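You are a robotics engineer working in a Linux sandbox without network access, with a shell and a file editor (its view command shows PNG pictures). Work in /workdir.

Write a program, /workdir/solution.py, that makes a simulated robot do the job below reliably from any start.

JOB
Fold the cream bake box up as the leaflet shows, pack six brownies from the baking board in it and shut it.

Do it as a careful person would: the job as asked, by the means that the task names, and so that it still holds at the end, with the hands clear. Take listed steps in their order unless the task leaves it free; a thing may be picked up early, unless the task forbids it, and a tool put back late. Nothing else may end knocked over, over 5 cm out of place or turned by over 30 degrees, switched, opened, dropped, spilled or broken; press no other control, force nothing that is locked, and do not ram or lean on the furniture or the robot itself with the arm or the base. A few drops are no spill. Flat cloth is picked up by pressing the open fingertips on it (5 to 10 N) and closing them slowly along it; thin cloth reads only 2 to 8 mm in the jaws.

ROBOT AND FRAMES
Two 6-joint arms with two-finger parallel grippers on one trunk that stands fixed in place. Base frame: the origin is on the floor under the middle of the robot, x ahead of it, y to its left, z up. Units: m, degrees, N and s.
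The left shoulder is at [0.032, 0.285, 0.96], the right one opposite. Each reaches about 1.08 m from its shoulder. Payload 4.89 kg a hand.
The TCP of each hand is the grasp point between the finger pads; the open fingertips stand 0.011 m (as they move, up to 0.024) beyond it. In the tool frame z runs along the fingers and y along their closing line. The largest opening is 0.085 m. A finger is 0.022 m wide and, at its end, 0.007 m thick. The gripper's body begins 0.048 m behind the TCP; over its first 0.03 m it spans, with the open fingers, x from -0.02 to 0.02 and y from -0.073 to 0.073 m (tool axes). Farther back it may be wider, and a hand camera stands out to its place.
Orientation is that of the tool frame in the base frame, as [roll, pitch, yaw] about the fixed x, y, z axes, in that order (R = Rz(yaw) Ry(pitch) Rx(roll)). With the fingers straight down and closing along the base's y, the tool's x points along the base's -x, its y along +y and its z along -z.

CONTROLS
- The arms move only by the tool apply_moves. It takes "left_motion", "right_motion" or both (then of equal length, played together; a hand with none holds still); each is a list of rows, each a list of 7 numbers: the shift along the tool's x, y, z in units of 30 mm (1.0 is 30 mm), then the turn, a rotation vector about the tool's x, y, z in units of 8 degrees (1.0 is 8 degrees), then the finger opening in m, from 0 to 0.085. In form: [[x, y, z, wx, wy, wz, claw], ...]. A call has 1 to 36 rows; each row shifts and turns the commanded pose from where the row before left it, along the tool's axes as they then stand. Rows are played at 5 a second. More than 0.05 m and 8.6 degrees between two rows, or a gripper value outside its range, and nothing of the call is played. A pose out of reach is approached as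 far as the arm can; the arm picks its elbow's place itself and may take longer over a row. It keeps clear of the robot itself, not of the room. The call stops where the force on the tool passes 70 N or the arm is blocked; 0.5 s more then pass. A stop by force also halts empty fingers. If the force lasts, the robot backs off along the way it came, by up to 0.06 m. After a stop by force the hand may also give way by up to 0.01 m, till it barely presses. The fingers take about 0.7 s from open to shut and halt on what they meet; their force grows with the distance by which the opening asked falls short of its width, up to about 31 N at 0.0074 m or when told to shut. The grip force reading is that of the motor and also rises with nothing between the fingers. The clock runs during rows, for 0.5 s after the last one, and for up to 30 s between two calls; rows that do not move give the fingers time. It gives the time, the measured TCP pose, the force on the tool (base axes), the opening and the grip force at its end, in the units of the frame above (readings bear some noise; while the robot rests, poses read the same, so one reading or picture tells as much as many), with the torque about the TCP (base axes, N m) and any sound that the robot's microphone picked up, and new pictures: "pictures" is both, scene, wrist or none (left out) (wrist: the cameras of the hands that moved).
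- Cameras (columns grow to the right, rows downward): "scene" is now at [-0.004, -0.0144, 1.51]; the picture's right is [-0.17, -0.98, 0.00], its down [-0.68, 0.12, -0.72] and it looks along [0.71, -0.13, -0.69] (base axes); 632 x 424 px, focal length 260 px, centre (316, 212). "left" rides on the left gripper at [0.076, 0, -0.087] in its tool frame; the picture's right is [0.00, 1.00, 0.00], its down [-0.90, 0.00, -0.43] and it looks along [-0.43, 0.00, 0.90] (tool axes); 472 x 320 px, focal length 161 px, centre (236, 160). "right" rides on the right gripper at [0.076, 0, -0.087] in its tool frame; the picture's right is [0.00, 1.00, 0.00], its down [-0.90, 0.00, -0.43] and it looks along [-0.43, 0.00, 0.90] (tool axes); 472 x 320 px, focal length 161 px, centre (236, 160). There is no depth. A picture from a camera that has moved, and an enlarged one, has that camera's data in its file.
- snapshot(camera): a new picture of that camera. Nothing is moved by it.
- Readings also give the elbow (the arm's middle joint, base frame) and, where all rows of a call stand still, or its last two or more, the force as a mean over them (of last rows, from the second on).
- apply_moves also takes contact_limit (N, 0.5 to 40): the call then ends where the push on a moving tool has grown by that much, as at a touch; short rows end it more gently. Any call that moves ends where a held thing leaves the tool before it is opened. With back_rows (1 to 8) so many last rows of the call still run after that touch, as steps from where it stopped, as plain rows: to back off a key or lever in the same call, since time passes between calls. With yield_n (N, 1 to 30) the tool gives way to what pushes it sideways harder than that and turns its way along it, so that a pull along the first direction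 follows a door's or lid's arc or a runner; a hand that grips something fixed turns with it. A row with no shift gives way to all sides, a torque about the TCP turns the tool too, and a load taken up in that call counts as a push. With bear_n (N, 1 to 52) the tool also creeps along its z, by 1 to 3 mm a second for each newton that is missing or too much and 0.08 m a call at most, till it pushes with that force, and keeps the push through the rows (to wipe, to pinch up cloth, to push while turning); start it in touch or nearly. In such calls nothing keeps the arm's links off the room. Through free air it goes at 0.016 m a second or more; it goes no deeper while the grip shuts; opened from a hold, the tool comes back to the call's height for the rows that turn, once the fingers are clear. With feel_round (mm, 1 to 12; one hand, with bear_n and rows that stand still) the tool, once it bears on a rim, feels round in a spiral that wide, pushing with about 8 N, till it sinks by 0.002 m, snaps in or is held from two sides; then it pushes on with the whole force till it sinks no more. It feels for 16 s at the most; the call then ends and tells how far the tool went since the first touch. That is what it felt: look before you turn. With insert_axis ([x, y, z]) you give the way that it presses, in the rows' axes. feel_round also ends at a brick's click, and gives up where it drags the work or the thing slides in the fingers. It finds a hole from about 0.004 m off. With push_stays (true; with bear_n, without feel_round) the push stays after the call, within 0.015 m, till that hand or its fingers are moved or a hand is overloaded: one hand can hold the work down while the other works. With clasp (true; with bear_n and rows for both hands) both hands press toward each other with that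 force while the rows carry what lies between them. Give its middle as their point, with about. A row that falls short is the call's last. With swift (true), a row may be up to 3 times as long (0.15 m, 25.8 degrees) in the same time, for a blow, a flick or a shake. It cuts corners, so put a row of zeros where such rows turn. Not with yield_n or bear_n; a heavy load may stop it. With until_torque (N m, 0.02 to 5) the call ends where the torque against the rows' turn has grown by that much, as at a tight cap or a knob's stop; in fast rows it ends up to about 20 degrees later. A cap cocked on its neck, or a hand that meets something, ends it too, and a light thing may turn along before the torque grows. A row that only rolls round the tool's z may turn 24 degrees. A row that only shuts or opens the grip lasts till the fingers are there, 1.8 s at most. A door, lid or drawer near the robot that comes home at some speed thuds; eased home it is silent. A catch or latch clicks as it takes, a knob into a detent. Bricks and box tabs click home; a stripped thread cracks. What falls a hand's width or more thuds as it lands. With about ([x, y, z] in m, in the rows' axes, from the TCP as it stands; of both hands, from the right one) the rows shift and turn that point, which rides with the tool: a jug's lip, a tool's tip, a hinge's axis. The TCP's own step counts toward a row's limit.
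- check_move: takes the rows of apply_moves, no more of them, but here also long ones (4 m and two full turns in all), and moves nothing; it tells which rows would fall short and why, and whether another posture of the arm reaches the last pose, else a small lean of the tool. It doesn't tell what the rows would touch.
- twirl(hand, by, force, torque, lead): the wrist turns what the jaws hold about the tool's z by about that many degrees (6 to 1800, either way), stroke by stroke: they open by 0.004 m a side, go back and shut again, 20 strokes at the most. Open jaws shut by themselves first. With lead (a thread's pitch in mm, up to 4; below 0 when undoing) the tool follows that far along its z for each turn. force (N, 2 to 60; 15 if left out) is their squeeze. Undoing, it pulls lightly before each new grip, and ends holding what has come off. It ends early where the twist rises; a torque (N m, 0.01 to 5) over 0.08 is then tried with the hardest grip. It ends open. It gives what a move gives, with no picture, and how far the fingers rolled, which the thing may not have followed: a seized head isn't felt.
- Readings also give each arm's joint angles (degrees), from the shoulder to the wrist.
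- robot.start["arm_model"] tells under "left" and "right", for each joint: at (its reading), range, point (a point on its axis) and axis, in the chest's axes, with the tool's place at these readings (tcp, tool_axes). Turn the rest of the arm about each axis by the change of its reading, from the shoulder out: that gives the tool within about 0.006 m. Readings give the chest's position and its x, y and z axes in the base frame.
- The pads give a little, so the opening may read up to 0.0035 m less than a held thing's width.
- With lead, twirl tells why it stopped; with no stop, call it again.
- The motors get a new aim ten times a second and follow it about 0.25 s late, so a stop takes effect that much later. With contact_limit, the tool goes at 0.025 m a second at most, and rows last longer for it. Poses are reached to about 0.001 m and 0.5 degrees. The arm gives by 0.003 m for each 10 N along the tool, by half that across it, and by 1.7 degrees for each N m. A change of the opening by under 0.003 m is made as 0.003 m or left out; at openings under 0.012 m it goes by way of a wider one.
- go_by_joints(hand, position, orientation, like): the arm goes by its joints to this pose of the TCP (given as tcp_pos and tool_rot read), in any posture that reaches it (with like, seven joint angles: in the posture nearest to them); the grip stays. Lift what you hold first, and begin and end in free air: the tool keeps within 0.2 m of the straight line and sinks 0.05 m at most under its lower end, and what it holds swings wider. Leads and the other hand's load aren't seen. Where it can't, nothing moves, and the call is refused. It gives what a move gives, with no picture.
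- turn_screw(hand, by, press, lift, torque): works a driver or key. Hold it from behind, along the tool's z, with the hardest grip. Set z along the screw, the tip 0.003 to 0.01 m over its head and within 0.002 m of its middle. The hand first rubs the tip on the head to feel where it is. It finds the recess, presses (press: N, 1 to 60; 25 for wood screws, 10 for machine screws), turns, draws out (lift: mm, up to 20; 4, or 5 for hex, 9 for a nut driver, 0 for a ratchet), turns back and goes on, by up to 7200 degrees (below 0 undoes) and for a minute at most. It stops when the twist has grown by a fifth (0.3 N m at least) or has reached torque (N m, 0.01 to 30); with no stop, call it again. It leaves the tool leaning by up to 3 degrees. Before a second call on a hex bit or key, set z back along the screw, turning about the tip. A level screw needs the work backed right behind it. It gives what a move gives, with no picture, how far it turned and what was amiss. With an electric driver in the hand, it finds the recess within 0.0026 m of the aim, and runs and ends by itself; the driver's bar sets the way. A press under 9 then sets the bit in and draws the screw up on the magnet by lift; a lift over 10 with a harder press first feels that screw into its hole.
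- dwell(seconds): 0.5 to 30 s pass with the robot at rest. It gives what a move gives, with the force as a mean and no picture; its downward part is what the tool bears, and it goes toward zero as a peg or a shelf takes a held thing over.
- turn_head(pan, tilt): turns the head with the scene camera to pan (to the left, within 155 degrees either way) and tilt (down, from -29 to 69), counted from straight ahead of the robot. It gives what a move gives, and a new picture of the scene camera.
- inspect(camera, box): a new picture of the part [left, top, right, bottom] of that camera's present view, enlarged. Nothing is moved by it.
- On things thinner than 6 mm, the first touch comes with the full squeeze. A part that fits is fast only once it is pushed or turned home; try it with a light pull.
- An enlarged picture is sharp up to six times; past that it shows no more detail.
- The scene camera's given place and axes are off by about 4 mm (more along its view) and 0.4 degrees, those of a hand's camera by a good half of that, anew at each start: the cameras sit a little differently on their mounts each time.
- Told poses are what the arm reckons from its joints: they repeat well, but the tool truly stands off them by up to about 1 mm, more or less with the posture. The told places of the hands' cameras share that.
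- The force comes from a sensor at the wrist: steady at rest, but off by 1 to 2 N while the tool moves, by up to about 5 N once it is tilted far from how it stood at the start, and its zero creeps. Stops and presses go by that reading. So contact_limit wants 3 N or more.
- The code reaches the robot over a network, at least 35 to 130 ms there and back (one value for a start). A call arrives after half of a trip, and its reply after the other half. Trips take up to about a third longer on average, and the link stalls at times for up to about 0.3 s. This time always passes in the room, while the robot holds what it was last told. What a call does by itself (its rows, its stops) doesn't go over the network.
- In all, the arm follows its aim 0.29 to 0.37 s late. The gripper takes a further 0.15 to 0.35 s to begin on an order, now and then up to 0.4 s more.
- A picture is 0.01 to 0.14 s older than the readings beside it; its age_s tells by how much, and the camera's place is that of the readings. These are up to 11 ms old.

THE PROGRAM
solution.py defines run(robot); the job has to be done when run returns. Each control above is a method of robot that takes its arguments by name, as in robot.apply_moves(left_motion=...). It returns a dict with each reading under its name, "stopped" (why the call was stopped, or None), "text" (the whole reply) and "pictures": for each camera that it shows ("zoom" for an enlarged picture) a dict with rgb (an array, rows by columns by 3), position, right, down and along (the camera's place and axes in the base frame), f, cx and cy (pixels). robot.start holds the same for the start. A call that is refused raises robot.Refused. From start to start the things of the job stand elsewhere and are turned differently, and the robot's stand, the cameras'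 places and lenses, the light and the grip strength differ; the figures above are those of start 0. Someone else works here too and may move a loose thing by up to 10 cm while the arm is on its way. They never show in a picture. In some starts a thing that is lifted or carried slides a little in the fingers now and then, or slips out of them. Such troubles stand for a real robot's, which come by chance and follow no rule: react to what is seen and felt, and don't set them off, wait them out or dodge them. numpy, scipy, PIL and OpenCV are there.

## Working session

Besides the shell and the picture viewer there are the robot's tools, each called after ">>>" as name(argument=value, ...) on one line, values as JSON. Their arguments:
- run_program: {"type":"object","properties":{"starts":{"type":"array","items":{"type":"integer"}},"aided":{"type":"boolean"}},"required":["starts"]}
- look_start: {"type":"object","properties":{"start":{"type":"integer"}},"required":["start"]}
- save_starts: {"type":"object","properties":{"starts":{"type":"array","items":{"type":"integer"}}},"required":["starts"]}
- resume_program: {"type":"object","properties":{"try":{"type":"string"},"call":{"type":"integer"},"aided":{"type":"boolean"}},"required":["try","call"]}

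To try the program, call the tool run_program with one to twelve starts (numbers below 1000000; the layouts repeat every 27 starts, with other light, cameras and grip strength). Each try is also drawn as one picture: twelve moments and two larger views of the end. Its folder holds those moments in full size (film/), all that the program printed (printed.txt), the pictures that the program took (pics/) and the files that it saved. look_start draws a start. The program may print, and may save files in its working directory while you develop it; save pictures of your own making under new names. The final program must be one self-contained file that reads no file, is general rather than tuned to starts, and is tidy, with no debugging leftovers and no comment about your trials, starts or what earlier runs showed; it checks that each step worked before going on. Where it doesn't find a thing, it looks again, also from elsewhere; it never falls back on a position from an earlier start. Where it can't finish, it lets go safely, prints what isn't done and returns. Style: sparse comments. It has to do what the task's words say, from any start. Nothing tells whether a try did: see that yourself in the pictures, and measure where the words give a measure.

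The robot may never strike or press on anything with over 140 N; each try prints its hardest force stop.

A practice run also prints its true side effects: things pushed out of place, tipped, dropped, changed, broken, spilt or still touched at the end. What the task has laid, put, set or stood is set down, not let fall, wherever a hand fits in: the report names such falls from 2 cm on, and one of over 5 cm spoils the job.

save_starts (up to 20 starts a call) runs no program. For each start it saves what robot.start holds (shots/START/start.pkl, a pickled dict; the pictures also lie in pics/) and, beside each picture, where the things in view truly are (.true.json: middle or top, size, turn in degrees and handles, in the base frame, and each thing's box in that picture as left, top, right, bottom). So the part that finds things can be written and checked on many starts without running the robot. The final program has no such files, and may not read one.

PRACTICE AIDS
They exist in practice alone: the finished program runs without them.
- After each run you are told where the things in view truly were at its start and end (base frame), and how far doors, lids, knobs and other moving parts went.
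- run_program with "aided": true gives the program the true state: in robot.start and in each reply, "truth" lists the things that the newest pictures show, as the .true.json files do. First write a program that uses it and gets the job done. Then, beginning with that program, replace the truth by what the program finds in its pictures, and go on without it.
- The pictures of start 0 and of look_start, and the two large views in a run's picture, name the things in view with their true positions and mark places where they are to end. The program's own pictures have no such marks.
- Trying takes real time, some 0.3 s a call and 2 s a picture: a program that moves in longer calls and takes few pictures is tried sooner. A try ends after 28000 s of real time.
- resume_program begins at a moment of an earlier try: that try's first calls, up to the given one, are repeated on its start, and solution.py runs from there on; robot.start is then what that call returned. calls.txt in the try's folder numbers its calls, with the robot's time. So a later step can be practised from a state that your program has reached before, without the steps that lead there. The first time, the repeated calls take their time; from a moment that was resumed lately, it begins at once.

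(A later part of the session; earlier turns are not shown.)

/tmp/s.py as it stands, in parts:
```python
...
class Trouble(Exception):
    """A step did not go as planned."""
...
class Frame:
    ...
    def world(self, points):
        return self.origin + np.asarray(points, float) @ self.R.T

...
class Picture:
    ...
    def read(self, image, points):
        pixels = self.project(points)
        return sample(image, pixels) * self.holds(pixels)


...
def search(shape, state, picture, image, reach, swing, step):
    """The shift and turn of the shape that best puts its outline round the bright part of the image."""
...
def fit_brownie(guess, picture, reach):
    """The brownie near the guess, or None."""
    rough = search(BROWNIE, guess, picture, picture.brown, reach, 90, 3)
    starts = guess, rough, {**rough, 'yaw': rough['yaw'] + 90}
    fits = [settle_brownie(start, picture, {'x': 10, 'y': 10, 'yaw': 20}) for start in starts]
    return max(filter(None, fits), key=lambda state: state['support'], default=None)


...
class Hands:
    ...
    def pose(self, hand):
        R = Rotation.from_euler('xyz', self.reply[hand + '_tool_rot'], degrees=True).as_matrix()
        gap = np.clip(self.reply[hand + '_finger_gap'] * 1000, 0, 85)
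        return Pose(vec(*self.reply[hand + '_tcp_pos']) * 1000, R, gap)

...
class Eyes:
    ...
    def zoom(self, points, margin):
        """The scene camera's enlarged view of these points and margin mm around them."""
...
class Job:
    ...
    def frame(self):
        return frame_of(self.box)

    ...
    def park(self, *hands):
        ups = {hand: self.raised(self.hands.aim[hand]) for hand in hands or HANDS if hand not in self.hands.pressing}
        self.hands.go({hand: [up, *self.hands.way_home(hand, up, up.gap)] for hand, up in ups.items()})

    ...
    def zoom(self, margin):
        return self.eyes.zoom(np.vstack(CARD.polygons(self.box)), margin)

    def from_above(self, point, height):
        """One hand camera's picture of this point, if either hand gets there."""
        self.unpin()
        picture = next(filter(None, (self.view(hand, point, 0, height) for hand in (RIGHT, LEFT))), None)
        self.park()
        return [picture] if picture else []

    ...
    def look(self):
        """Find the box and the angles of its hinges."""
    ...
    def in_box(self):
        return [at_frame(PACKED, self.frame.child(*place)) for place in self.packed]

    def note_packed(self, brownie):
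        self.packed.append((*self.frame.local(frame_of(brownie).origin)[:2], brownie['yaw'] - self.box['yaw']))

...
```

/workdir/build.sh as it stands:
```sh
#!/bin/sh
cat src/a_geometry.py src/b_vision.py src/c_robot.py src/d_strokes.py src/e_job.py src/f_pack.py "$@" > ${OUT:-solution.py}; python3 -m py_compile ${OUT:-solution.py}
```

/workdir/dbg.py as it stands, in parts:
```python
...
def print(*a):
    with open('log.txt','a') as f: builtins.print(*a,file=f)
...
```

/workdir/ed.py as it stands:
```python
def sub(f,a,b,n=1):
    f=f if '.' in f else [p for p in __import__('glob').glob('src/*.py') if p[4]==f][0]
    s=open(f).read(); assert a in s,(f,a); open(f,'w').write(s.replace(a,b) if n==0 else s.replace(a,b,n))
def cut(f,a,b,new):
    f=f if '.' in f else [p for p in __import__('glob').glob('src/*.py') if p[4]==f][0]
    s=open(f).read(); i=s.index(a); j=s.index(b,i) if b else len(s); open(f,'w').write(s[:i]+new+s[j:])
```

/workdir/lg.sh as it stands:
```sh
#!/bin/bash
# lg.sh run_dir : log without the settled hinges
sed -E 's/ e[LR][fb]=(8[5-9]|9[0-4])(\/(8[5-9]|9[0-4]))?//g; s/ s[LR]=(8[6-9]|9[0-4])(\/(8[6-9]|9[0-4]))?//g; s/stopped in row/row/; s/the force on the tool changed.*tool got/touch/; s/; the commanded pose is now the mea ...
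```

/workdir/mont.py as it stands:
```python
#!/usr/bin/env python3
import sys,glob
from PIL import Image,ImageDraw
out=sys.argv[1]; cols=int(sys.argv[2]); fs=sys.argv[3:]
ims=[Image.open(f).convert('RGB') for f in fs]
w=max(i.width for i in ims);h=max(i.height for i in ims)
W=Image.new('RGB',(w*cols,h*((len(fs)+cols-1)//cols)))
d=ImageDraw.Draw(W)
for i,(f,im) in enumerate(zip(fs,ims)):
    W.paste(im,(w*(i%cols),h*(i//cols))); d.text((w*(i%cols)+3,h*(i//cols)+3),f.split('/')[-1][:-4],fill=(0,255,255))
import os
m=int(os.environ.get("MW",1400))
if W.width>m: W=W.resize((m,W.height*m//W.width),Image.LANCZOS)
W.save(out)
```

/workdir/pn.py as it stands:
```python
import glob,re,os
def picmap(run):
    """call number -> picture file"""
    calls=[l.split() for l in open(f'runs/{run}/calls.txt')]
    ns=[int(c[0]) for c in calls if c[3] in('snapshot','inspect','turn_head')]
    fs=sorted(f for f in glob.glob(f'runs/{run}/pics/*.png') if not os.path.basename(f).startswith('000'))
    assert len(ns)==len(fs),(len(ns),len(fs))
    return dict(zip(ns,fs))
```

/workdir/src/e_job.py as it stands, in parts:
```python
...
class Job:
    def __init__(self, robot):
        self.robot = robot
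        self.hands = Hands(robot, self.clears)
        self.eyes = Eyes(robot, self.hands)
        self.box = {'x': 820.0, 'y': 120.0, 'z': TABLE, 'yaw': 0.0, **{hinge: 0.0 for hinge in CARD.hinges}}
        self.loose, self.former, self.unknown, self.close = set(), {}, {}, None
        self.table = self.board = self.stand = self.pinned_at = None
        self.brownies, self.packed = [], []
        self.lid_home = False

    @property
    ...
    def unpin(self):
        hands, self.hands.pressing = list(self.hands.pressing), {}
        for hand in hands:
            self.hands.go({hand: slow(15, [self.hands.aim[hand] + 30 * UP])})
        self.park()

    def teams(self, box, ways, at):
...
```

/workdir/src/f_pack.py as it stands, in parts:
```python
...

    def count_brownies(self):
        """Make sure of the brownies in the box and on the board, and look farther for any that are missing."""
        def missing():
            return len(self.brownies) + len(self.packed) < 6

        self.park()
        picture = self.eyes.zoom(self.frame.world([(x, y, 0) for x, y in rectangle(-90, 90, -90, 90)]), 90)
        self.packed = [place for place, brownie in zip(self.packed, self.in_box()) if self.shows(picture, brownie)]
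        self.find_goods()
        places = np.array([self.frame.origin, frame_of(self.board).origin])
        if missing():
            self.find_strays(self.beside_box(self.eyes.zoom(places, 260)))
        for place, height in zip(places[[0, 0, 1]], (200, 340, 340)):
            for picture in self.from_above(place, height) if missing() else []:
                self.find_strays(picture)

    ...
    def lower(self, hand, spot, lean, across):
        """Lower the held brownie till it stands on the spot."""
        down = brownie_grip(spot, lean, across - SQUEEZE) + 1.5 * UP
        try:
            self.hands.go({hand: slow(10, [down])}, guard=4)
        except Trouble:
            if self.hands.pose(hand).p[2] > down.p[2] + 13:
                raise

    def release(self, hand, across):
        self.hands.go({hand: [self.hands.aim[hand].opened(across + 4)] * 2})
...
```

```bash
cd /workdir; export OMP_NUM_THREADS=1; python3 - <<'E'
from ed import *
sub('f','''    def count_brownies(self):''','''    def measure_packed(self):
        """Take the places of the packed brownies anew from a close look."""
        for picture in self.from_above(self.frame.origin, 200):
            brownies, self.packed = self.in_box(), []
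            for brownie in brownies:
                self.note_packed(fit_brownie(brownie, picture, 12) or brownie)

    def count_brownies(self):''')
sub('f','''        self.park()
        picture = self.eyes.zoom(self.frame.world([(x, y, 0)''','''        if self.blocked:
            self.blocked = False
            self.measure_packed()
        self.park()
        picture = self.eyes.zoom(self.frame.world([(x, y, 0)''')
sub('f','''            if self.hands.pose(hand).p[2] > down.p[2] + 13:
                raise
''','''            if self.hands.pose(hand).p[2] > down.p[2] + 13:
                self.blocked = True
                raise Trouble('something is in the way of the brownie')
''')
sub('e',"        self.lid_home = False\n","        self.blocked = self.lid_home = False\n")
E
W=170 bash lg.sh 053_start76 | sed -n '/== 7/,/== 8/p' | grep -v " here e" | head -24
```

```text
== 7 pack #259 t=538 real=933
   #260 ! row 2 (left hand): left
  #274 t=569 look  sup=0.91 back=23 lid=-1 flap=95 wL=43 wR=41
  #279 t=571 out=6 in  true 
  #284 hover_over d=(-24.8,-12.8,-3) sup=0.85 err=(2.0,0.8,z0,-0)
packing: there is no way to take a brownie into the box; trying again
  #288 t=587 look  sup=0.92 back=23 lid=-1 flap=95 wL=43 wR=41
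  #293 t=590 out=6 in  true 
  #298 hover_over d=(-0.7,0.5,0) sup=0.87 err=(-3.5,-63.0,z0,2)
  #306 straighten d=(-2.2,2.7,1) sup=0.82 err=(1.6,1.9,z0,0)
  #312 t=619 out=5 in (28,-43)-90 true (29,-39)
  #317 hover_over d=(4.2,-1.4,0) sup=0.98 err=(2.1,0.5,z0,0)
  #325 straighten d=(-2.2,2.9,0) sup=0.90 err=(1.8,1.6,z0,-0)
  #331 t=648 out=4 in (28,-43)-90 (-32,-47)0 true (31,-38) (-31,-44)
  #336 hover_over d=(1.9,0.2,1) sup=0.80 err=(1.5,1.8,z0,0)
   #339 ! row 2 (right hand): left
FAULT drop
   #344 ! row 5 (right hand): touch
packing: row 5 (right hand): touch; trying again
  #352 t=686 look  sup=0.96 back=22 lid=-1 flap=95 wL=43 wR=41
  #368 t=713 out=4 in (28,-43)-90 (-32,-47)0 true (30,-38) (-32,-43) (-42,2)z764
  #373 t=715 out=3 in (28,-43)-90 (-32,-47)0 (-43,-9)-4 true (30,-38) (-32,-43) (-42,2)z764
  #378 hover_over d=(3.1,-1.9,-0) sup=0.81 err=(73.1,-26.4,z0,-3)
  #386 straighten d=(0.3,2.7,-0) sup=0.79 err=(2.1,1.9,z0,-0)
```

```bash
cd /workdir; export OMP_NUM_THREADS=1; cp -r src src_054; sh build.sh; grep -c "" solution.py; grep -n "truth\|open(\|import" solution.py; awk 'length>120' solution.py; python3 -m pyflakes solution.py 2>&1 | head; timeout 500 python3 dry.py 3 2>&1 | tail -3
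```

```text
1782
2:import contextlib
3:import functools
4:import itertools
5:import re
7:import cv2
8:import numpy as np
9:from scipy.spatial.transform import Rotation
python3.13: No module named pyflakes
3 |l r l @140 l1 l r|r l l l r r|r r r r v1|@60 l r1|@60 l l r r r l|l r|@60 l r12(33,-47) r12(-32,-48) r12(32,3) r12(-32,2) r12(32,53) r12(-33,52)|l r l r r l r2 v1 t=687 looks=74 cpu=4 
```

>>> run_program(starts=[100,101,102,103,104,105,106,107,108,109,110,111])

```text
start 100: the program ran to its end; ended at 852 s after 450 calls; force stops 0; side effects: none; picture: runs/054_start100/film.png
truly, at the start (base frame, m): cream bake box middle [0.783, 0.102, 0.741], turned -32.0 degrees; brownie middle [0.882, -0.22, 0.761], turned -15.0 degrees; cream bake box inside top [0.784, 0.104, 0.743], turned -32.0 degrees; brownie middle [0.81, -0.196, 0.761], turned -19.0 degrees; brownie middle [0.83, -0.378, 0.761], turned -23.0 degrees; brownie middle [0.784, -0.275, 0.761], turned -18.0 degrees; brownie middle [0.856, -0.299, 0.761], turned -21.0 degrees; brownie middle [0.758, -0.353, 0.761], turned -19.0 degrees; cream bake box left front ear middle [0.626, 0.063, 0.741], turned to -0.0 degrees (shut 90.0, open 0.0); cream bake box left side middle [0.688, 0.162, 0.741], turned to 0.0 degrees (shut 90.0, open 0.0); cream bake box left back ear middle [0.75, 0.261, 0.741], turned to 0.0 degrees (shut 90.0, open 0.0); cream bake box front wall middle [0.721, 0.003, 0.741], turned to -0.0 degrees (shut 90.0, open 0.0); cream bake box wall top middle [0.705, -0.021, 0.741], turned to -0.0 degrees (shut 90.0, open 0.0); baking board middle [0.82, -0.287, 0.745], turned -19.0 degrees; cream bake box inner wall middle [0.69, -0.045, 0.741], turned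 to 0.0 degrees (shut 90.0, open 0.0); cream bake box back wall middle [0.846, 0.202, 0.741], turned to -0.0 degrees (shut 90.0, open 0.0)
truly, at the end (base frame, m): 
truly, parts that move: cream bake box left front ear turns from 90 (shut) to 0 (open) degrees: -0 at the start, -53.4 to 92.1 on the way, 89.6 at the end; cream bake box left side turns from 90 (shut) to 0 (open) degrees: 0 at the start, 0 to 153.5 on the way, 89.6 at the end; cream bake box left back ear turns from 90 (shut) to 0 (open) degrees: 0 at the start, -53.4 to 90 on the way, 90 at the end; cream bake box front wall turns from 90 (shut) to 0 (open) degrees: -0 at the start, -0.1 to 90.6 on the way, 89.5 at the end; cream bake box wall top turns from 90 (shut) to 0 (open) degrees: -0 at the start, -0 to 93.3 on the way, 93.3 at the end; cream bake box inner wall turns from 90 (shut) to 0 (open) degrees: 0 at the start, 0 to 100.2 on the way, 85.9 at the end; cream bake box back wall turns from 90 (shut) to 0 (open) degrees: -0 at the start, -0.1 to 90.5 on the way, 90.5 at the end; cream bake box lid turns from 90 (shut) to 0 (open) degrees: 0 at the start, -0.8 to 91.7 on the way, 91.7 at the end
packing: the brownie is not where it was; trying again
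The box is folded, packed with six brownies and shut.

start 101: the program ran to its end; ended at 865 s after 436 calls; force stops 0; side effects: none; picture: runs/054_start101/film.png
truly, at the start (base frame, m): cream bake box middle [0.795, 0.206, 0.741], turned -11.0 degrees; brownie middle [0.856, -0.061, 0.761], turned -45.0 degrees; cream bake box inside top [0.796, 0.207, 0.743], turned -11.0 degrees; brownie middle [0.798, -0.12, 0.761], turned -44.0 degrees; brownie middle [0.852, -0.173, 0.761], turned -47.0 degrees; brownie middle [0.794, -0.233, 0.761], turned -49.0 degrees; brownie middle [0.91, -0.114, 0.761], turned -42.0 degrees; brownie middle [0.74, -0.179, 0.761], turned -45.0 degrees; cream bake box left back ear middle [0.708, 0.342, 0.741], turned to 0.0 degrees (shut 90.0, open 0.0); cream bake box left side middle [0.685, 0.228, 0.741], turned to 0.0 degrees (shut 90.0, open 0.0); cream bake box back wall middle [0.818, 0.321, 0.741], turned to -0.0 degrees (shut 90.0, open 0.0); cream bake box left lid wing middle [0.741, 0.454, 0.741], turned to 0.0 degrees (shut 90.0, open 0.0); cream bake box lid middle [0.84, 0.43, 0.741], turned to 0.0 degrees (shut 90.0, open 0.0); cream bake box left front ear middle [0.663, 0.112, 0.741], turned to -0.0 degrees (shut 90.0, open 0.0); cream bake box right back ear middle [0.928, 0.298, 0.741], turned to 0.0 degrees (shut 90.0, open 0.0); cream bake box front wall middle [0.772, 0.091, 0.741], turned to -0.0 degrees (shut 90.0, open 0.0)
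truly, at the end (base frame, m): cream bake box middle [0.744, 0.098, 0.741], turned 90.0 degrees
truly, parts that move: cream bake box left back ear turns from 90 (shut) to 0 (open) degrees: 0 at the start, -43.4 to 90 on the way, 90 at the end; cream bake box left side turns from 90 (shut) to 0 (open) degrees: 0 at the start, 0 to 150.8 on the way, 89.8 at the end; cream bake box back wall turns from 90 (shut) to 0 (open) degrees: -0 at the start, -0.1 to 90.5 on the way, 90.5 at the end; cream bake box left lid wing turns from 90 (shut) to 0 (open) degrees: 0 at the start, 0 to 90.4 on the way, 87.9 at the end; cream bake box lid turns from 90 (shut) to 0 (open) degrees: 0 at the start, -0.8 to 91.7 on the way, 91.7 at the end; cream bake box left front ear turns from 90 (shut) to 0 (open) degrees: -0 at the start, -43.5 to 90 on the way, 89.6 at the end; cream bake box right back ear turns from 90 (shut) to 0 (open) degrees: 0 at the start, -49.2 to 89.6 on the way, 89.3 at the end; cream bake box front wall turns from 90 (shut) to 0 (open) degrees: -0 at the start, -0.2 to 90.5 on the way, 89.4 at the end
The box is folded, packed with six brownies and shut.

start 102: the program ran to its end; ended at 900 s after 461 calls; force stops 0; side effects: none; picture: runs/054_start102/film.png
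truly, at the start (base frame, m): cream bake box middle [0.841, 0.202, 0.741], turned 15.0 degrees; brownie middle [0.831, -0.245, 0.761], turned -87.0 degrees; cream bake box inside top [0.84, 0.203, 0.743], turned 15.0 degrees; brownie middle [0.748, -0.252, 0.761], turned -90.0 degrees; brownie middle [0.913, -0.238, 0.761], turned -82.0 degrees; brownie middle [0.742, -0.176, 0.761], turned -85.0 degrees; brownie middle [0.907, -0.162, 0.761], turned -85.0 degrees; brownie middle [0.824, -0.169, 0.761], turned -85.0 degrees; cream bake box left back ear middle [0.703, 0.286, 0.741], turned to 0.0 degrees (shut 90.0, open 0.0); cream bake box left side middle [0.733, 0.173, 0.741], turned to 0.0 degrees (shut 90.0, open 0.0); baking board middle [0.828, -0.207, 0.745], turned -85.0 degrees; cream bake box left lid wing middle [0.682, 0.4, 0.741], turned to 0.0 degrees (shut 90.0, open 0.0); cream bake box left front ear middle [0.763, 0.059, 0.741], turned to -0.0 degrees (shut 90.0, open 0.0); cream bake box back wall middle [0.811, 0.315, 0.741], turned to -0.0 degrees (shut 90.0, open 0.0); cream bake box lid middle [0.782, 0.423, 0.741], turned to 0.0 degrees (shut 90.0, open 0.0); cream bake box front wall middle [0.871, 0.088, 0.741], turned to -0.0 degrees (shut 90.0, open 0.0)
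truly, at the end (base frame, m): cream bake box middle [0.744, 0.04, 0.741], turned 90.0 degrees
truly, parts that move: cream bake box left back ear turns from 90 (shut) to 0 (open) degrees: 0 at the start, -54.5 to 89.6 on the way, 89.6 at the end; cream bake box left side turns from 90 (shut) to 0 (open) degrees: 0 at the start, 0 to 153.8 on the way, 89.8 at the end; cream bake box left lid wing turns from 90 (shut) to 0 (open) degrees: 0 at the start, 0 to 91.8 on the way, 87.9 at the end; cream bake box left front ear turns from 90 (shut) to 0 (open) degrees: -0 at the start, -54.5 to 90 on the way, 89.6 at the end; cream bake box back wall turns from 90 (shut) to 0 (open) degrees: -0 at the start, -0.1 to 90 on the way, 90 at the end; cream bake box lid turns from 90 (shut) to 0 (open) degrees: 0 at the start, -0.8 to 90.3 on the way, 90.3 at the end; cream bake box front wall turns from 90 (shut) to 0 (open) degrees: -0 at the start, -0.2 to 90.5 on the way, 89.4 at the end; cream bake box lid flap turns from 90 (shut) to 0 (open) degrees: 0 at the start, 0 to 149 on the way, 90 at the end
The box is folded, packed with six brownies and shut.

start 103: the program ran to its end; ended at 890 s after 452 calls; force stops 0; side effects: none; picture: runs/054_start103/film.png
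truly, at the start (base frame, m): cream bake box middle [0.864, 0.19, 0.741], turned 8.0 degrees; brownie middle [0.753, -0.312, 0.761], turned 162.0 degrees; cream bake box inside top [0.863, 0.192, 0.743], turned 8.0 degrees; brownie middle [0.882, -0.184, 0.761], turned 159.0 degrees; brownie middle [0.782, -0.234, 0.761], turned 157.0 degrees; brownie middle [0.853, -0.261, 0.761], turned 159.0 degrees; brownie middle [0.824, -0.339, 0.761], turned 159.0 degrees; brownie middle [0.811, -0.157, 0.761], turned 155.0 degrees; baking board middle [0.818, -0.248, 0.745], turned 159.0 degrees; cream bake box left side middle [0.752, 0.175, 0.741], turned to 0.0 degrees (shut 90.0, open 0.0); cream bake box left front ear middle [0.768, 0.059, 0.741], turned to -0.0 degrees (shut 90.0, open 0.0); cream bake box left back ear middle [0.737, 0.291, 0.741], turned to 0.0 degrees (shut 90.0, open 0.0)
truly, at the end (base frame, m): cream bake box middle [0.794, 0.039, 0.741], turned 90.0 degrees
truly, parts that move: cream bake box left side turns from 90 (shut) to 0 (open) degrees: 0 at the start, 0 to 150.3 on the way, 89.9 at the end; cream bake box left front ear turns from 90 (shut) to 0 (open) degrees: -0 at the start, -41.6 to 91.4 on the way, 89.6 at the end; cream bake box left back ear turns from 90 (shut) to 0 (open) degrees: 0 at the start, -41.6 to 90 on the way, 90 at the end; cream bake box left lid wing turns from 90 (shut) to 0 (open) degrees: 0 at the start, 0 to 88.6 on the way, 87.9 at the end; cream bake box lid flap turns from 90 (shut) to 0 (open) degrees: 0 at the start, 0 to 147 on the way, 89.2 at the end; cream bake box lid turns from 90 (shut) to 0 (open) degrees: 0 at the start, -0.8 to 91.7 on the way, 91.7 at the end; cream bake box right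 lid wing turns from 90 (shut) to 0 (open) degrees: 0 at the start, 0 to 92.7 on the way, 87.9 at the end; cream bake box back wall turns from 90 (shut) to 0 (open) degrees: -0 at the start, -0.3 to 90.5 on the way, 90.5 at the end
packing: stopped in row 1 (right hand): the force on the tool changed by as much as was asked; the commanded pose now lies on the row's line, as far along as the tool got; trying again
The box is folded, packed with six brownies and shut.

start 104: the program ran to its end; ended at 850 s after 455 calls; force stops 0; side effects: none; picture: runs/054_start104/film.png
truly, at the start (base frame, m): cream bake box middle [0.838, 0.167, 0.741], turned 7.0 degrees; brownie middle [0.911, -0.211, 0.761], turned 145.0 degrees; cream bake box inside top [0.837, 0.169, 0.743], turned 7.0 degrees; brownie middle [0.849, -0.167, 0.761], turned 140.0 degrees; brownie middle [0.801, -0.235, 0.761], turned 143.0 degrees; brownie middle [0.754, -0.303, 0.761], turned 148.0 degrees; brownie middle [0.864, -0.279, 0.761], turned 145.0 degrees; brownie middle [0.816, -0.347, 0.761], turned 145.0 degrees; cream bake box left side middle [0.726, 0.153, 0.741], turned to 0.0 degrees (shut 90.0, open 0.0); cream bake box left back ear middle [0.712, 0.269, 0.741], turned to 0.0 degrees (shut 90.0, open 0.0); cream bake box left front ear middle [0.741, 0.037, 0.741], turned to -0.0 degrees (shut 90.0, open 0.0); baking board middle [0.832, -0.257, 0.745], turned 145.0 degrees; cream bake box left lid wing middle [0.707, 0.385, 0.741], turned to 0.0 degrees (shut 90.0, open 0.0); cream bake box back wall middle [0.823, 0.284, 0.741], turned to -0.0 degrees (shut 90.0, open 0.0); cream bake box front wall middle [0.852, 0.051, 0.741], turned to -0.0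 degrees (shut 90.0, open 0.0); cream bake box wall top middle [0.856, 0.022, 0.741], turned to -0.0 degrees (shut 90.0, open 0.0)
truly, at the end (base frame, m): cream bake box middle [0.747, 0.041, 0.741], turned 90.0 degrees
truly, parts that move: cream bake box left side turns from 90 (shut) to 0 (open) degrees: 0 at the start, 0 to 152.4 on the way, 89.6 at the end; cream bake box left back ear turns from 90 (shut) to 0 (open) degrees: 0 at the start, -49.6 to 90 on the way, 90 at the end; cream bake box left front ear turns from 90 (shut) to 0 (open) degrees: -0 at the start, -49.6 to 90 on the way, 89.6 at the end; cream bake box left lid wing turns from 90 (shut) to 0 (open) degrees: 0 at the start, 0 to 91.4 on the way, 87.9 at the end; cream bake box back wall turns from 90 (shut) to 0 (open) degrees: -0 at the start, -0.1 to 90.5 on the way, 90.5 at the end; cream bake box front wall turns from 90 (shut) to 0 (open) degrees: -0 at the start, -0 to 90.5 on the way, 89.4 at the end; cream bake box wall top turns from 90 (shut) to 0 (open) degrees: -0 at the start, -0 to 97.9 on the way, 91.9 at the end; cream bake box lid flap turns from 90 (shut) to 0 (open) degrees: 0 at the start, 0 to 146.6 on the way, 88.6 at the end
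The box is folded, packed with six brownies and shut.

start 105: the program ran to its end; ended at 927 s after 492 calls; force stops 0; side effects: none; picture: runs/054_start105/film.png
truly, at the start (base frame, m): cream bake box middle [0.845, 0.084, 0.741], turned -10.0 degrees; brownie middle [0.834, -0.331, 0.761], turned -24.0 degrees; cream bake box inside top [0.845, 0.086, 0.743], turned -10.0 degrees; brownie middle [0.869, -0.255, 0.761], turned -25.0 degrees; brownie middle [0.904, -0.362, 0.761], turned -27.0 degrees; brownie middle [0.8, -0.406, 0.761], turned -25.0 degrees; brownie middle [0.869, -0.438, 0.761], turned -29.0 degrees; brownie middle [0.938, -0.287, 0.761], turned -21.0 degrees; cream bake box left side middle [0.734, 0.103, 0.741], turned to 0.0 degrees (shut 90.0, open 0.0); cream bake box left front ear middle [0.715, -0.013, 0.741], turned to -0.0 degrees (shut 90.0, open 0.0); cream bake box left back ear middle [0.754, 0.218, 0.741], turned to 0.0 degrees (shut 90.0, open 0.0); cream bake box front wall middle [0.825, -0.032, 0.741], turned to -0.0 degrees (shut 90.0, open 0.0); cream bake box wall top middle [0.821, -0.06, 0.741], turned to -0.0 degrees (shut 90.0, open 0.0); cream bake box inner wall middle [0.816, -0.088, 0.741], turned to 0.0 degrees (shut 90.0, open 0.0); cream bake box back wall middle [0.864, 0.2, 0.741], turned to -0.0 degrees (shut 90.0, open 0.0); cream bake box left lid wing middle [0.783, 0.33, 0.741], turned to 0.0 degrees (shut 90.0, open 0.0)
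truly, at the end (base frame, m): cream bake box middle [0.794, 0.037, 0.741], turned 90.0 degrees
truly, parts that move: cream bake box left side turns from 90 (shut) to 0 (open) degrees: 0 at the start, 0 to 147.9 on the way, 89.9 at the end; cream bake box left front ear turns from 90 (shut) to 0 (open) degrees: -0 at the start, -31.8 to 90.4 on the way, 89.6 at the end; cream bake box left back ear turns from 90 (shut) to 0 (open) degrees: 0 at the start, -31.7 to 90 on the way, 90 at the end; cream bake box front wall turns from 90 (shut) to 0 (open) degrees: -0 at the start, -0.2 to 90.5 on the way, 89.5 at the end; cream bake box wall top turns from 90 (shut) to 0 (open) degrees: -0 at the start, -0 to 93.8 on the way, 93.7 at the end; cream bake box inner wall turns from 90 (shut) to 0 (open) degrees: 0 at the start, 0 to 110.6 on the way, 85.5 at the end; cream bake box back wall turns from 90 (shut) to 0 (open) degrees: -0 at the start, -0.3 to 90.5 on the way, 90.5 at the end; cream bake box left lid wing turns from 90 (shut) to 0 (open) degrees: 0 at the start, 0 to 89.7 on the way, 88 at the end
The box is folded, packed with six brownies and shut.

start 106: the program ran to its end; ended at 906 s after 483 calls; force stops 0; side effects: none; picture: runs/054_start106/film.png
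truly, at the start (base frame, m): cream bake box middle [0.807, 0.108, 0.741], turned 15.0 degrees; brownie middle [0.867, -0.229, 0.761], turned -23.0 degrees; cream bake box inside top [0.807, 0.11, 0.743], turned 15.0 degrees; brownie middle [0.834, -0.306, 0.761], turned -23.0 degrees; brownie middle [0.904, -0.335, 0.761], turned -28.0 degrees; brownie middle [0.937, -0.259, 0.761], turned -25.0 degrees; brownie middle [0.899, -0.153, 0.761], turned -23.0 degrees; brownie middle [0.969, -0.182, 0.761], turned -20.0 degrees; cream bake box left back ear middle [0.668, 0.191, 0.741], turned to 0.0 degrees (shut 90.0, open 0.0); cream bake box left lid wing middle [0.647, 0.306, 0.741], turned to 0.0 degrees (shut 90.0, open 0.0); cream bake box left side middle [0.699, 0.079, 0.741], turned to 0.0 degrees (shut 90.0, open 0.0); cream bake box back wall middle [0.776, 0.221, 0.741], turned to -0.0 degrees (shut 90.0, open 0.0); cream bake box lid middle [0.746, 0.329, 0.741], turned to 0.0 degrees (shut 90.0, open 0.0); cream bake box lid flap middle [0.718, 0.433, 0.741], turned to 0.0 degrees (shut 90.0, open 0.0); cream bake box left front ear middle [0.73, -0.035, 0.741], turned to -0.0 degrees (shut 90.0, open 0.0); baking board middle [0.902, -0.244, 0.745], turned -23.0 degrees
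truly, at the end (base frame, m): cream bake box middle [0.745, 0.039, 0.741], turned 90.0 degrees
truly, parts that move: cream bake box left back ear turns from 90 (shut) to 0 (open) degrees: 0 at the start, -54 to 89.8 on the way, 89.8 at the end; cream bake box left lid wing turns from 90 (shut) to 0 (open) degrees: 0 at the start, 0 to 91.6 on the way, 87.9 at the end; cream bake box left side turns from 90 (shut) to 0 (open) degrees: 0 at the start, 0 to 153.7 on the way, 89.6 at the end; cream bake box back wall turns from 90 (shut) to 0 (open) degrees: -0 at the start, -0 to 90.3 on the way, 90.3 at the end; cream bake box lid turns from 90 (shut) to 0 (open) degrees: 0 at the start, -0.8 to 91.4 on the way, 91.4 at the end; cream bake box lid flap turns from 90 (shut) to 0 (open) degrees: 0 at the start, 0 to 150 on the way, 90.4 at the end; cream bake box left front ear turns from 90 (shut) to 0 (open) degrees: -0 at the start, -54.1 to 90.3 on the way, 89.6 at the end; cream bake box right lid wing turns from 90 (shut) to 0 (open) degrees: 0 at the start, 0 to 91.8 on the way, 87.9 at the end
The box is folded, packed with six brownies and shut.

start 107: the program ran to its end; ended at 881 s after 439 calls; force stops 0; side effects: none; picture: runs/054_start107/film.png
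truly, at the start (base frame, m): cream bake box middle [0.813, 0.204, 0.741], turned 25.0 degrees; brownie middle [0.911, -0.138, 0.761], turned -94.0 degrees; cream bake box inside top [0.812, 0.206, 0.743], turned 25.0 degrees; brownie middle [0.921, -0.062, 0.761], turned -97.0 degrees; brownie middle [0.838, -0.052, 0.761], turned -97.0 degrees; brownie middle [0.756, -0.041, 0.761], turned -98.0 degrees; brownie middle [0.829, -0.127, 0.761], turned -99.0 degrees; brownie middle [0.746, -0.116, 0.761], turned -102.0 degrees; cream bake box lid middle [0.716, 0.412, 0.741], turned to 0.0 degrees (shut 90.0, open 0.0); cream bake box left lid wing middle [0.622, 0.372, 0.741], turned to 0.0 degrees (shut 90.0, open 0.0); cream bake box back wall middle [0.763, 0.31, 0.741], turned to -0.0 degrees (shut 90.0, open 0.0); cream bake box left back ear middle [0.662, 0.263, 0.741], turned to 0.0 degrees (shut 90.0, open 0.0); cream bake box right lid wing middle [0.807, 0.458, 0.741], turned to 0.0 degrees (shut 90.0, open 0.0); cream bake box lid flap middle [0.67, 0.509, 0.741], turned to 0.0 degrees (shut 90.0, open 0.0); cream bake box right back ear middle [0.865, 0.357, 0.741], turned to 0.0 degrees (shut 90.0, open 0.0); cream bake box left side middle [0.711, 0.157, 0.741], turned to 0.0 degrees (shut 90.0, open 0.0)
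truly, at the end (base frame, m): cream bake box middle [0.745, 0.121, 0.741], turned 90.0 degrees
truly, parts that move: cream bake box lid turns from 90 (shut) to 0 (open) degrees: 0 at the start, -1 to 91.7 on the way, 91.7 at the end; cream bake box left lid wing turns from 90 (shut) to 0 (open) degrees: 0 at the start, 0 to 95.9 on the way, 88 at the end; cream bake box back wall turns from 90 (shut) to 0 (open) degrees: -0 at the start, -0 to 90.5 on the way, 90.5 at the end; cream bake box left back ear turns from 90 (shut) to 0 (open) degrees: 0 at the start, -61.5 to 90 on the way, 90 at the end; cream bake box right lid wing turns from 90 (shut) to 0 (open) degrees: 0 at the start, 0 to 92.6 on the way, 87.9 at the end; cream bake box lid flap turns from 90 (shut) to 0 (open) degrees: 0 at the start, 0 to 146.5 on the way, 88.7 at the end; cream bake box right back ear turns from 90 (shut) to 0 (open) degrees: 0 at the start, -61.6 to 89.2 on the way, 89.2 at the end; cream bake box left side turns from 90 (shut) to 0 (open) degrees: 0 at the start, 0 to 155.9 on the way, 90 at the end
The box is folded, packed with six brownies and shut.

start 108: the program ran to its end; ended at 979 s after 507 calls; force stops 0; side effects: none; picture: runs/054_start108/film.png
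truly, at the start (base frame, m): cream bake box middle [0.768, 0.037, 0.741], turned 31.0 degrees; brownie middle [0.967, -0.33, 0.761], turned -132.0 degrees; cream bake box inside top [0.767, 0.038, 0.743], turned 31.0 degrees; brownie middle [0.855, -0.33, 0.761], turned -134.0 degrees; brownie middle [0.845, -0.218, 0.761], turned -132.0 degrees; brownie middle [0.794, -0.274, 0.761], turned -137.0 degrees; brownie middle [0.906, -0.274, 0.761], turned -132.0 degrees; brownie middle [0.916, -0.386, 0.761], turned -129.0 degrees; cream bake box left lid wing middle [0.562, 0.184, 0.741], turned to 0.0 degrees (shut 90.0, open 0.0); cream bake box left back ear middle [0.612, 0.08, 0.741], turned to 0.0 degrees (shut 90.0, open 0.0); cream bake box lid middle [0.651, 0.234, 0.741], turned to -0.0 degrees (shut 90.0, open 0.0); cream bake box back wall middle [0.708, 0.138, 0.741], turned to -0.0 degrees (shut 90.0, open 0.0); cream bake box left side middle [0.672, -0.021, 0.741], turned to 0.0 degrees (shut 90.0, open 0.0); cream bake box lid flap middle [0.596, 0.326, 0.741], turned to 0.0 degrees (shut 90.0, open 0.0); cream bake box right lid wing middle [0.737, 0.289, 0.741], turned to 0.0 degrees (shut 90.0, open 0.0); cream bake box right back ear middle [0.805, 0.194, 0.741], turned to 0.0 degrees (shut 90.0, open 0.0)
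truly, at the end (base frame, m): cream bake box middle [0.743, 0.041, 0.741], turned 90.0 degrees
truly, parts that move: cream bake box left lid wing turns from 90 (shut) to 0 (open) degrees: 0 at the start, 0 to 92.2 on the way, 87.9 at the end; cream bake box left back ear turns from 90 (shut) to 0 (open) degrees: 0 at the start, -39.4 to 90 on the way, 90 at the end; cream bake box lid turns from 90 (shut) to 0 (open) degrees: -0 at the start, -0.8 to 91.6 on the way, 91.6 at the end; cream bake box back wall turns from 90 (shut) to 0 (open) degrees: -0 at the start, -0.2 to 90.5 on the way, 90.5 at the end; cream bake box left side turns from 90 (shut) to 0 (open) degrees: 0 at the start, 0 to 149.7 on the way, 89.8 at the end; cream bake box lid flap turns from 90 (shut) to 0 (open) degrees: 0 at the start, 0 to 152.5 on the way, 91.4 at the end; cream bake box right lid wing turns from 90 (shut) to 0 (open) degrees: 0 at the start, 0 to 92.8 on the way, 87.8 at the end; cream bake box right back ear turns from 90 (shut) to 0 (open) degrees: 0 at the start, -58.7 to 89.3 on the way, 89.3 at the end
The box is folded, packed with six brownies and shut.

start 109: the program ran to its end; ended at 885 s after 448 calls; force stops 0; side effects: none; picture: runs/054_start109/film.png
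truly, at the start (base frame, m): cream bake box middle [0.807, 0.224, 0.741], turned -10.0 degrees; brownie middle [0.87, -0.2, 0.761], turned -120.0 degrees; cream bake box inside top [0.807, 0.225, 0.743], turned -10.0 degrees; brownie middle [0.796, -0.161, 0.761], turned -123.0 degrees; brownie middle [0.832, -0.094, 0.761], turned -118.0 degrees; brownie middle [0.905, -0.133, 0.761], turned -118.0 degrees; brownie middle [0.943, -0.239, 0.761], turned -115.0 degrees; brownie middle [0.979, -0.172, 0.761], turned -118.0 degrees; cream bake box left front ear middle [0.675, 0.129, 0.741], turned to -0.0 degrees (shut 90.0, open 0.0); cream bake box left side middle [0.696, 0.244, 0.741], turned to 0.0 degrees (shut 90.0, open 0.0); cream bake box front wall middle [0.785, 0.108, 0.741], turned to -0.0 degrees (shut 90.0, open 0.0); cream bake box left back ear middle [0.718, 0.359, 0.741], turned to 0.0 degrees (shut 90.0, open 0.0); cream bake box wall top middle [0.78, 0.08, 0.741], turned to -0.0 degrees (shut 90.0, open 0.0); cream bake box inner wall middle [0.775, 0.052, 0.741], turned to 0.0 degrees (shut 90.0, open 0.0); baking board middle [0.887, -0.166, 0.745], turned -118.0 degrees; cream bake box back wall middle [0.828, 0.339, 0.741], turned to -0.0 degrees (shut 90.0, open 0.0)
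truly, at the end (base frame, m): cream bake box middle [0.794, 0.078, 0.741], turned 91.0 degrees
truly, parts that move: cream bake box left front ear turns from 90 (shut) to 0 (open) degrees: -0 at the start, -44.3 to 90 on the way, 89.6 at the end; cream bake box left side turns from 90 (shut) to 0 (open) degrees: 0 at the start, 0 to 151 on the way, 89.9 at the end; cream bake box front wall turns from 90 (shut) to 0 (open) degrees: -0 at the start, -0.2 to 90.5 on the way, 89.4 at the end; cream bake box left back ear turns from 90 (shut) to 0 (open) degrees: 0 at the start, -44.2 to 90 on the way, 90 at the end; cream bake box wall top turns from 90 (shut) to 0 (open) degrees: -0 at the start, -0 to 90.4 on the way, 90.4 at the end; cream bake box inner wall turns from 90 (shut) to 0 (open) degrees: 0 at the start, 0 to 110.9 on the way, 88.8 at the end; cream bake box back wall turns from 90 (shut) to 0 (open) degrees: -0 at the start, -0.2 to 90.5 on the way, 90.5 at the end; cream bake box left lid wing turns from 90 (shut) to 0 (open) degrees: 0 at the start, 0 to 89.9 on the way, 87.9 at the end
packing: the brownie is not where it was; trying again
The box is folded, packed with six brownies and shut.

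start 110: the program ran to its end; ended at 876 s after 453 calls; force stops 0; side effects: bake brownie1 was dropped, not set down; brownie was let fall 5 cm into its place; picture: runs/054_start110/film.png
truly, at the start (base frame, m): cream bake box middle [0.767, 0.048, 0.741], turned -14.0 degrees; brownie middle [0.909, -0.24, 0.761], turned 155.0 degrees; cream bake box inside top [0.768, 0.05, 0.743], turned -14.0 degrees; brownie middle [0.874, -0.315, 0.761], turned 155.0 degrees; brownie middle [0.77, -0.359, 0.761], turned 158.0 degrees; brownie middle [0.839, -0.39, 0.761], turned 155.0 degrees; brownie middle [0.805, -0.283, 0.761], turned 153.0 degrees; brownie middle [0.839, -0.208, 0.761], turned 151.0 degrees; cream bake box left side middle [0.659, 0.075, 0.741], turned to 0.0 degrees (shut 90.0, open 0.0); cream bake box left back ear middle [0.687, 0.189, 0.741], turned to 0.0 degrees (shut 90.0, open 0.0); cream bake box left front ear middle [0.63, -0.039, 0.741], turned to -0.0 degrees (shut 90.0, open 0.0); cream bake box left lid wing middle [0.725, 0.299, 0.741], turned to 0.0 degrees (shut 90.0, open 0.0); cream bake box back wall middle [0.796, 0.162, 0.741], turned to -0.0 degrees (shut 90.0, open 0.0); cream bake box front wall middle [0.739, -0.065, 0.741], turned to -0.0 degrees (shut 90.0, open 0.0); cream bake box lid middle [0.823, 0.271, 0.741], turned to 0.0 degrees (shut 90.0, open 0.0); cream bake box wall top middle [0.732, -0.093, 0.741], turned to -0.0 degrees (shut 90.0, open 0.0)
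truly, at the end (base frame, m): 
truly, parts that move: cream bake box left side turns from 90 (shut) to 0 (open) degrees: 0 at the start, 0 to 150.2 on the way, 89.9 at the end; cream bake box left back ear turns from 90 (shut) to 0 (open) degrees: 0 at the start, -41.1 to 90 on the way, 90 at the end; cream bake box left front ear turns from 90 (shut) to 0 (open) degrees: -0 at the start, -41.2 to 90 on the way, 89.6 at the end; cream bake box left lid wing turns from 90 (shut) to 0 (open) degrees: 0 at the start, 0 to 96.5 on the way, 88 at the end; cream bake box back wall turns from 90 (shut) to 0 (open) degrees: -0 at the start, -0 to 90.4 on the way, 90.4 at the end; cream bake box front wall turns from 90 (shut) to 0 (open) degrees: -0 at the start, -0.2 to 90.5 on the way, 89.5 at the end; cream bake box lid turns from 90 (shut) to 0 (open) degrees: 0 at the start, -0.8 to 91.5 on the way, 91.5 at the end; cream bake box wall top turns from 90 (shut) to 0 (open) degrees: -0 at the start, -0 to 93.9 on the way, 93.9 at the end
packing: the brownie is not where it was; trying again
The box is folded, packed with six brownies and shut.

start 111: the program ran to its end; ended at 837 s after 436 calls; force stops 0; side effects: none; picture: runs/054_start111/film.png
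truly, at the start (base frame, m): cream bake box middle [0.786, 0.222, 0.741], turned 18.0 degrees; brownie middle [0.729, -0.252, 0.761], turned -165.0 degrees; cream bake box inside top [0.785, 0.224, 0.743], turned 18.0 degrees; brownie middle [0.77, -0.074, 0.761], turned -168.0 degrees; brownie middle [0.803, -0.237, 0.761], turned -168.0 degrees; brownie middle [0.712, -0.171, 0.761], turned -170.0 degrees; brownie middle [0.695, -0.09, 0.761], turned -173.0 degrees; brownie middle [0.786, -0.155, 0.761], turned -168.0 degrees; cream bake box left side middle [0.679, 0.187, 0.741], turned to 0.0 degrees (shut 90.0, open 0.0); baking board middle [0.749, -0.163, 0.745], turned -168.0 degrees; cream bake box left back ear middle [0.643, 0.298, 0.741], turned to 0.0 degrees (shut 90.0, open 0.0); cream bake box left front ear middle [0.716, 0.076, 0.741], turned to -0.0 degrees (shut 90.0, open 0.0); cream bake box left lid wing middle [0.616, 0.411, 0.741], turned to 0.0 degrees (shut 90.0, open 0.0); cream bake box back wall middle [0.749, 0.334, 0.741], turned to -0.0 degrees (shut 90.0, open 0.0); cream bake box front wall middle [0.823, 0.111, 0.741], turned to -0.0 degrees (shut 90.0, open 0.0); cream bake box wall top middle [0.832, 0.083, 0.741], turned to -0.0 degrees (shut 90.0, open 0.0)
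truly, at the end (base frame, m): cream bake box middle [0.744, 0.102, 0.741], turned 90.0 degrees
truly, parts that move: cream bake box left side turns from 90 (shut) to 0 (open) degrees: 0 at the start, 0 to 153 on the way, 89.8 at the end; cream bake box left back ear turns from 90 (shut) to 0 (open) degrees: 0 at the start, -51.7 to 89.8 on the way, 89.8 at the end; cream bake box left front ear turns from 90 (shut) to 0 (open) degrees: -0 at the start, -51.7 to 90 on the way, 89.6 at the end; cream bake box left lid wing turns from 90 (shut) to 0 (open) degrees: 0 at the start, 0 to 89.8 on the way, 87.9 at the end; cream bake box back wall turns from 90 (shut) to 0 (open) degrees: -0 at the start, -0 to 90.3 on the way, 90.3 at the end; cream bake box front wall turns from 90 (shut) to 0 (open) degrees: -0 at the start, -0.1 to 90.5 on the way, 89.4 at the end; cream bake box wall top turns from 90 (shut) to 0 (open) degrees: -0 at the start, -0 to 97.8 on the way, 91.1 at the end; cream bake box lid flap turns from 90 (shut) to 0 (open) degrees: 0 at the start, 0 to 146.5 on the way, 88.8 at the end
The box is folded, packed with six brownies and shut.
```

```bash
cd /workdir; ls runs/054_start110; cat runs/054_start110/printed.txt; sed -n '245,400p' runs/054_start110/calls.txt | awk '{printf "%s:%s:%s%s ", $1,$2,substr($4,1,4), (NF>4?"["$5" "$6" "$7" "$8"]":"")}'
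```

```text
calls.txt
film
film.png
pics
printed.txt
solution.py
packing: the brownie is not where it was; trying again
The box is folded, packed with six brownies and shut.
245:488.6:appl 246:489.9:appl 247:490.0:insp 248:490.2:chec 249:496.7:appl 250:504.7:appl 251:510.7:appl 252:514.7:appl 253:514.8:insp 254:517.9:appl 255:518.8:appl 256:523.8:appl 257:525.0:appl 258:525.0:snap 259:525.6:insp 260:526.5:chec 261:531.5:appl 262:531.6:insp 263:534.9:appl 264:536.8:appl 265:538.9:appl 266:541.1:appl 267:545.7:appl 268:545.8:insp 269:547.0:appl 270:547.1:insp 271:548.3:appl 272:548.4:snap 273:549.0:insp 274:550.9:appl 275:551.0:chec 276:555.6:appl 277:557.0:appl 278:557.1:snap 279:558.1:appl 280:560.0:appl 281:561.9:appl 282:566.5:appl 283:566.5:insp 284:569.9:appl 285:571.5:appl 286:571.6:snap 287:573.4:appl 288:578.9:appl 289:579.0:insp 290:580.2:appl 291:580.3:snap 292:581.0:insp 293:583.2:appl 294:583.3:chec 295:588.2:appl 296:589.6:appl 297:589.7:snap 298:591.6:appl 299:592.7:appl 300:595.9:appl 301:596.0:insp 302:597.2:appl 303:597.3:insp 304:598.5:appl 305:598.6:snap 306:599.2:insp 307:601.6:appl 308:601.7:chec 309:605.3:appl 310:606.7:appl 311:606.8:snap 312:607.8:appl 313:609.8:appl 314:611.0:appl 315:615.1:appl 316:615.2:insp 317:618.6:appl 318:620.0:appl 319:620.1:snap 320:621.9:appl 321:627.2:appl 322:627.3:insp 323:628.5:appl 324:628.6:snap 325:629.2:insp 326:631.2:appl 327:631.4:chec 328:635.6:appl 329:637.0:appl 330:637.1:snap 331:638.1:appl 332:640.0:appl 333:641.9:appl 334:645.8:appl 335:646.8:appl 336:646.9:insp 337:650.0:appl 338:651.6:appl 339:651.7:snap 340:654.5:appl 341:656.3:appl 342:660.9:appl 343:660.9:insp 344:662.1:appl 345:662.2:snap 346:662.8:insp 347:664.9:appl 348:665.0:chec 349:668.6:appl 350:669.9:appl 351:670.0:snap 352:671.1:appl 353:673.0:appl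 354:674.8:appl 355:679.8:appl 356:679.9:insp 357:683.4:appl 358:685.0:appl 359:685.0:snap 360:686.8:appl 361:691.0:appl 362:691.1:insp 363:692.3:appl 364:692.4:snap 365:693.0:insp 366:694.7:appl 367:694.8:chec 368:699.5:appl 369:700.9:appl 370:701.0:snap 371:702.0:appl 372:703.9:appl 373:705.1:appl 374:709.7:appl 375:709.8:insp 376:713.2:appl 377:714.5:appl 378:714.6:snap 379:716.4:appl 380:720.8:appl 381:720.9:insp 382:722.1:appl 383:722.2:snap 384:722.8:insp 385:724.3:appl 386:724.4:chec 387:727.8:appl 388:729.2:appl 389:729.3:snap 390:730.3:appl 391:732.2:appl 392:733.4:appl 393:738.2:appl 394:738.3:insp 395:741.6:appl 396:743.2:appl 397:743.3:snap 398:745.1:appl 399:749.3:appl 400:749.4:insp 
```

```bash
cd /workdir; python3 - <<'E'
from pn import *
import os
pm=picmap('054_start110')
os.system('MW=1500 python3 mont.py /tmp/m.png 3 '+' '.join(pm[n] for n in (330,336,339,343,316,319)))
E
```

```text
(no output)
```

View /tmp/m.png

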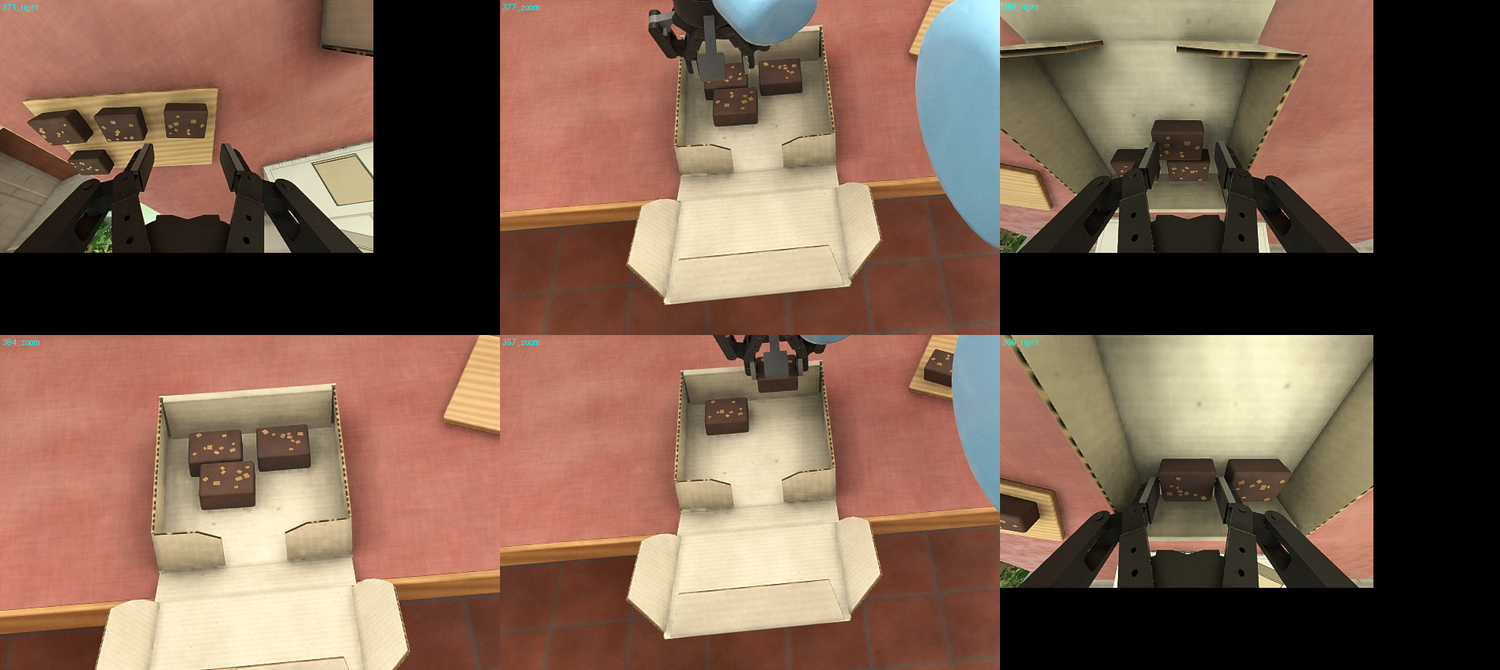

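```bash
cd /workdir; python3 - <<'E'
import glob,re
for f in sorted(glob.glob('runs/04[3458]_*/log.txt')+glob.glob('runs/05[23]_*/log.txt')):
    L=open(f).read().split('== 7 pack')
    if len(L)<2: continue
    L=L[1].split('== 8')[0].split('\n'); ev=[]; k=0; cur=None
    for l in L:
        if 'hover_over' in l: cur=''; 
        elif cur is not None:
            m=re.search(r'#(\d+) ! stopped in row (\d+).*: left',l)
            if m: cur+=f'#{m[1]}r{m[2]}'
            if 'FAULT drop' in l: cur+='F'
            if re.search(r'shows (left|right).* v=0\.[0-4]',l) or 'not in the' in l: cur+='E'
            if ' out=' in l:
                k+=1
                if cur: ev.append(f'{k}:{cur}')
                cur=None
    if ev: print(f[5:-8],' '.join(ev))
E
```

```text
043_start11 4:#306r3
043_start14 1:#266r1 3:#303r1 5:#339r2 6:#359r1
043_start6 4:#302r2#303r1
043_start9 6:#344r2
044_start13 1:#261r15
044_start16 4:#323r10E 5:#341r2
044_start19 4:#308r2 5:#327r2
044_start21 2:#283r3E 5:#337r4E 7:#373r1 8:#392r1
044_start23 5:#343r1
044_start24 2:#278r2 4:#316r4E
044_start26 2:#293r3 5:#348r7 6:#367r1 7:#386r5
045_start32 2:#301r2E 4:#341r3E 8:#421r1
045_start38 1:#283r1 2:#303r2 3:#325r2
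045_start41 1:#310r3E 2:#329r2 3:#350r2 4:#371r2 5:#393r2 6:#416r3
045_start42 8:E 9:#438r2E 11:#482r4
045_start44 1:#283r2 5:#363r2
045_start47 1:#283r2 3:#324r4E 4:#344r2#345r4E
045_start49 3:#321r1 6:#402r2
045_start52 5:#360r2 7:#400r2
048_start26 4:#346r2 6:#386r3
048_start27 1:#283r12 2:#302r2 3:#322r2 5:#363r3E 7:#402r2E 8:E 9:#443r7
048_start29 2:#300r2
048_start31 3:#319r1 5:#357r2
048_start33 5:#365r2#366r4E
048_start36 1:#282r2
048_start39 5:#374r1 6:#394r2
048_start41 1:#308r2 2:#329r3E 3:#348r2 4:#369r2#375r5 5:#390r2 6:#410r2 7:#431r2
052_start43 2:F
052_start45 1:#358r3 4:FE 7:#474r3
052_start46 3:#424r3E
052_start48 2:#384r2 3:#404r2 5:#443r2
052_start50 1:F 5:#458r3E
053_start54 5:F
053_start55 2:F 3:#328r1 7:#428r2
053_start56 2:#306r3E 4:F 7:#403r3
053_start58 4:F
053_start59 2:F
053_start64 2:#305r2 4:#355r2FE
053_start68 1:#316r2 5:F
053_start71 6:F
053_start76 4:#339r2F
053_start78 1:#281r2 3:#326r2 4:F
```

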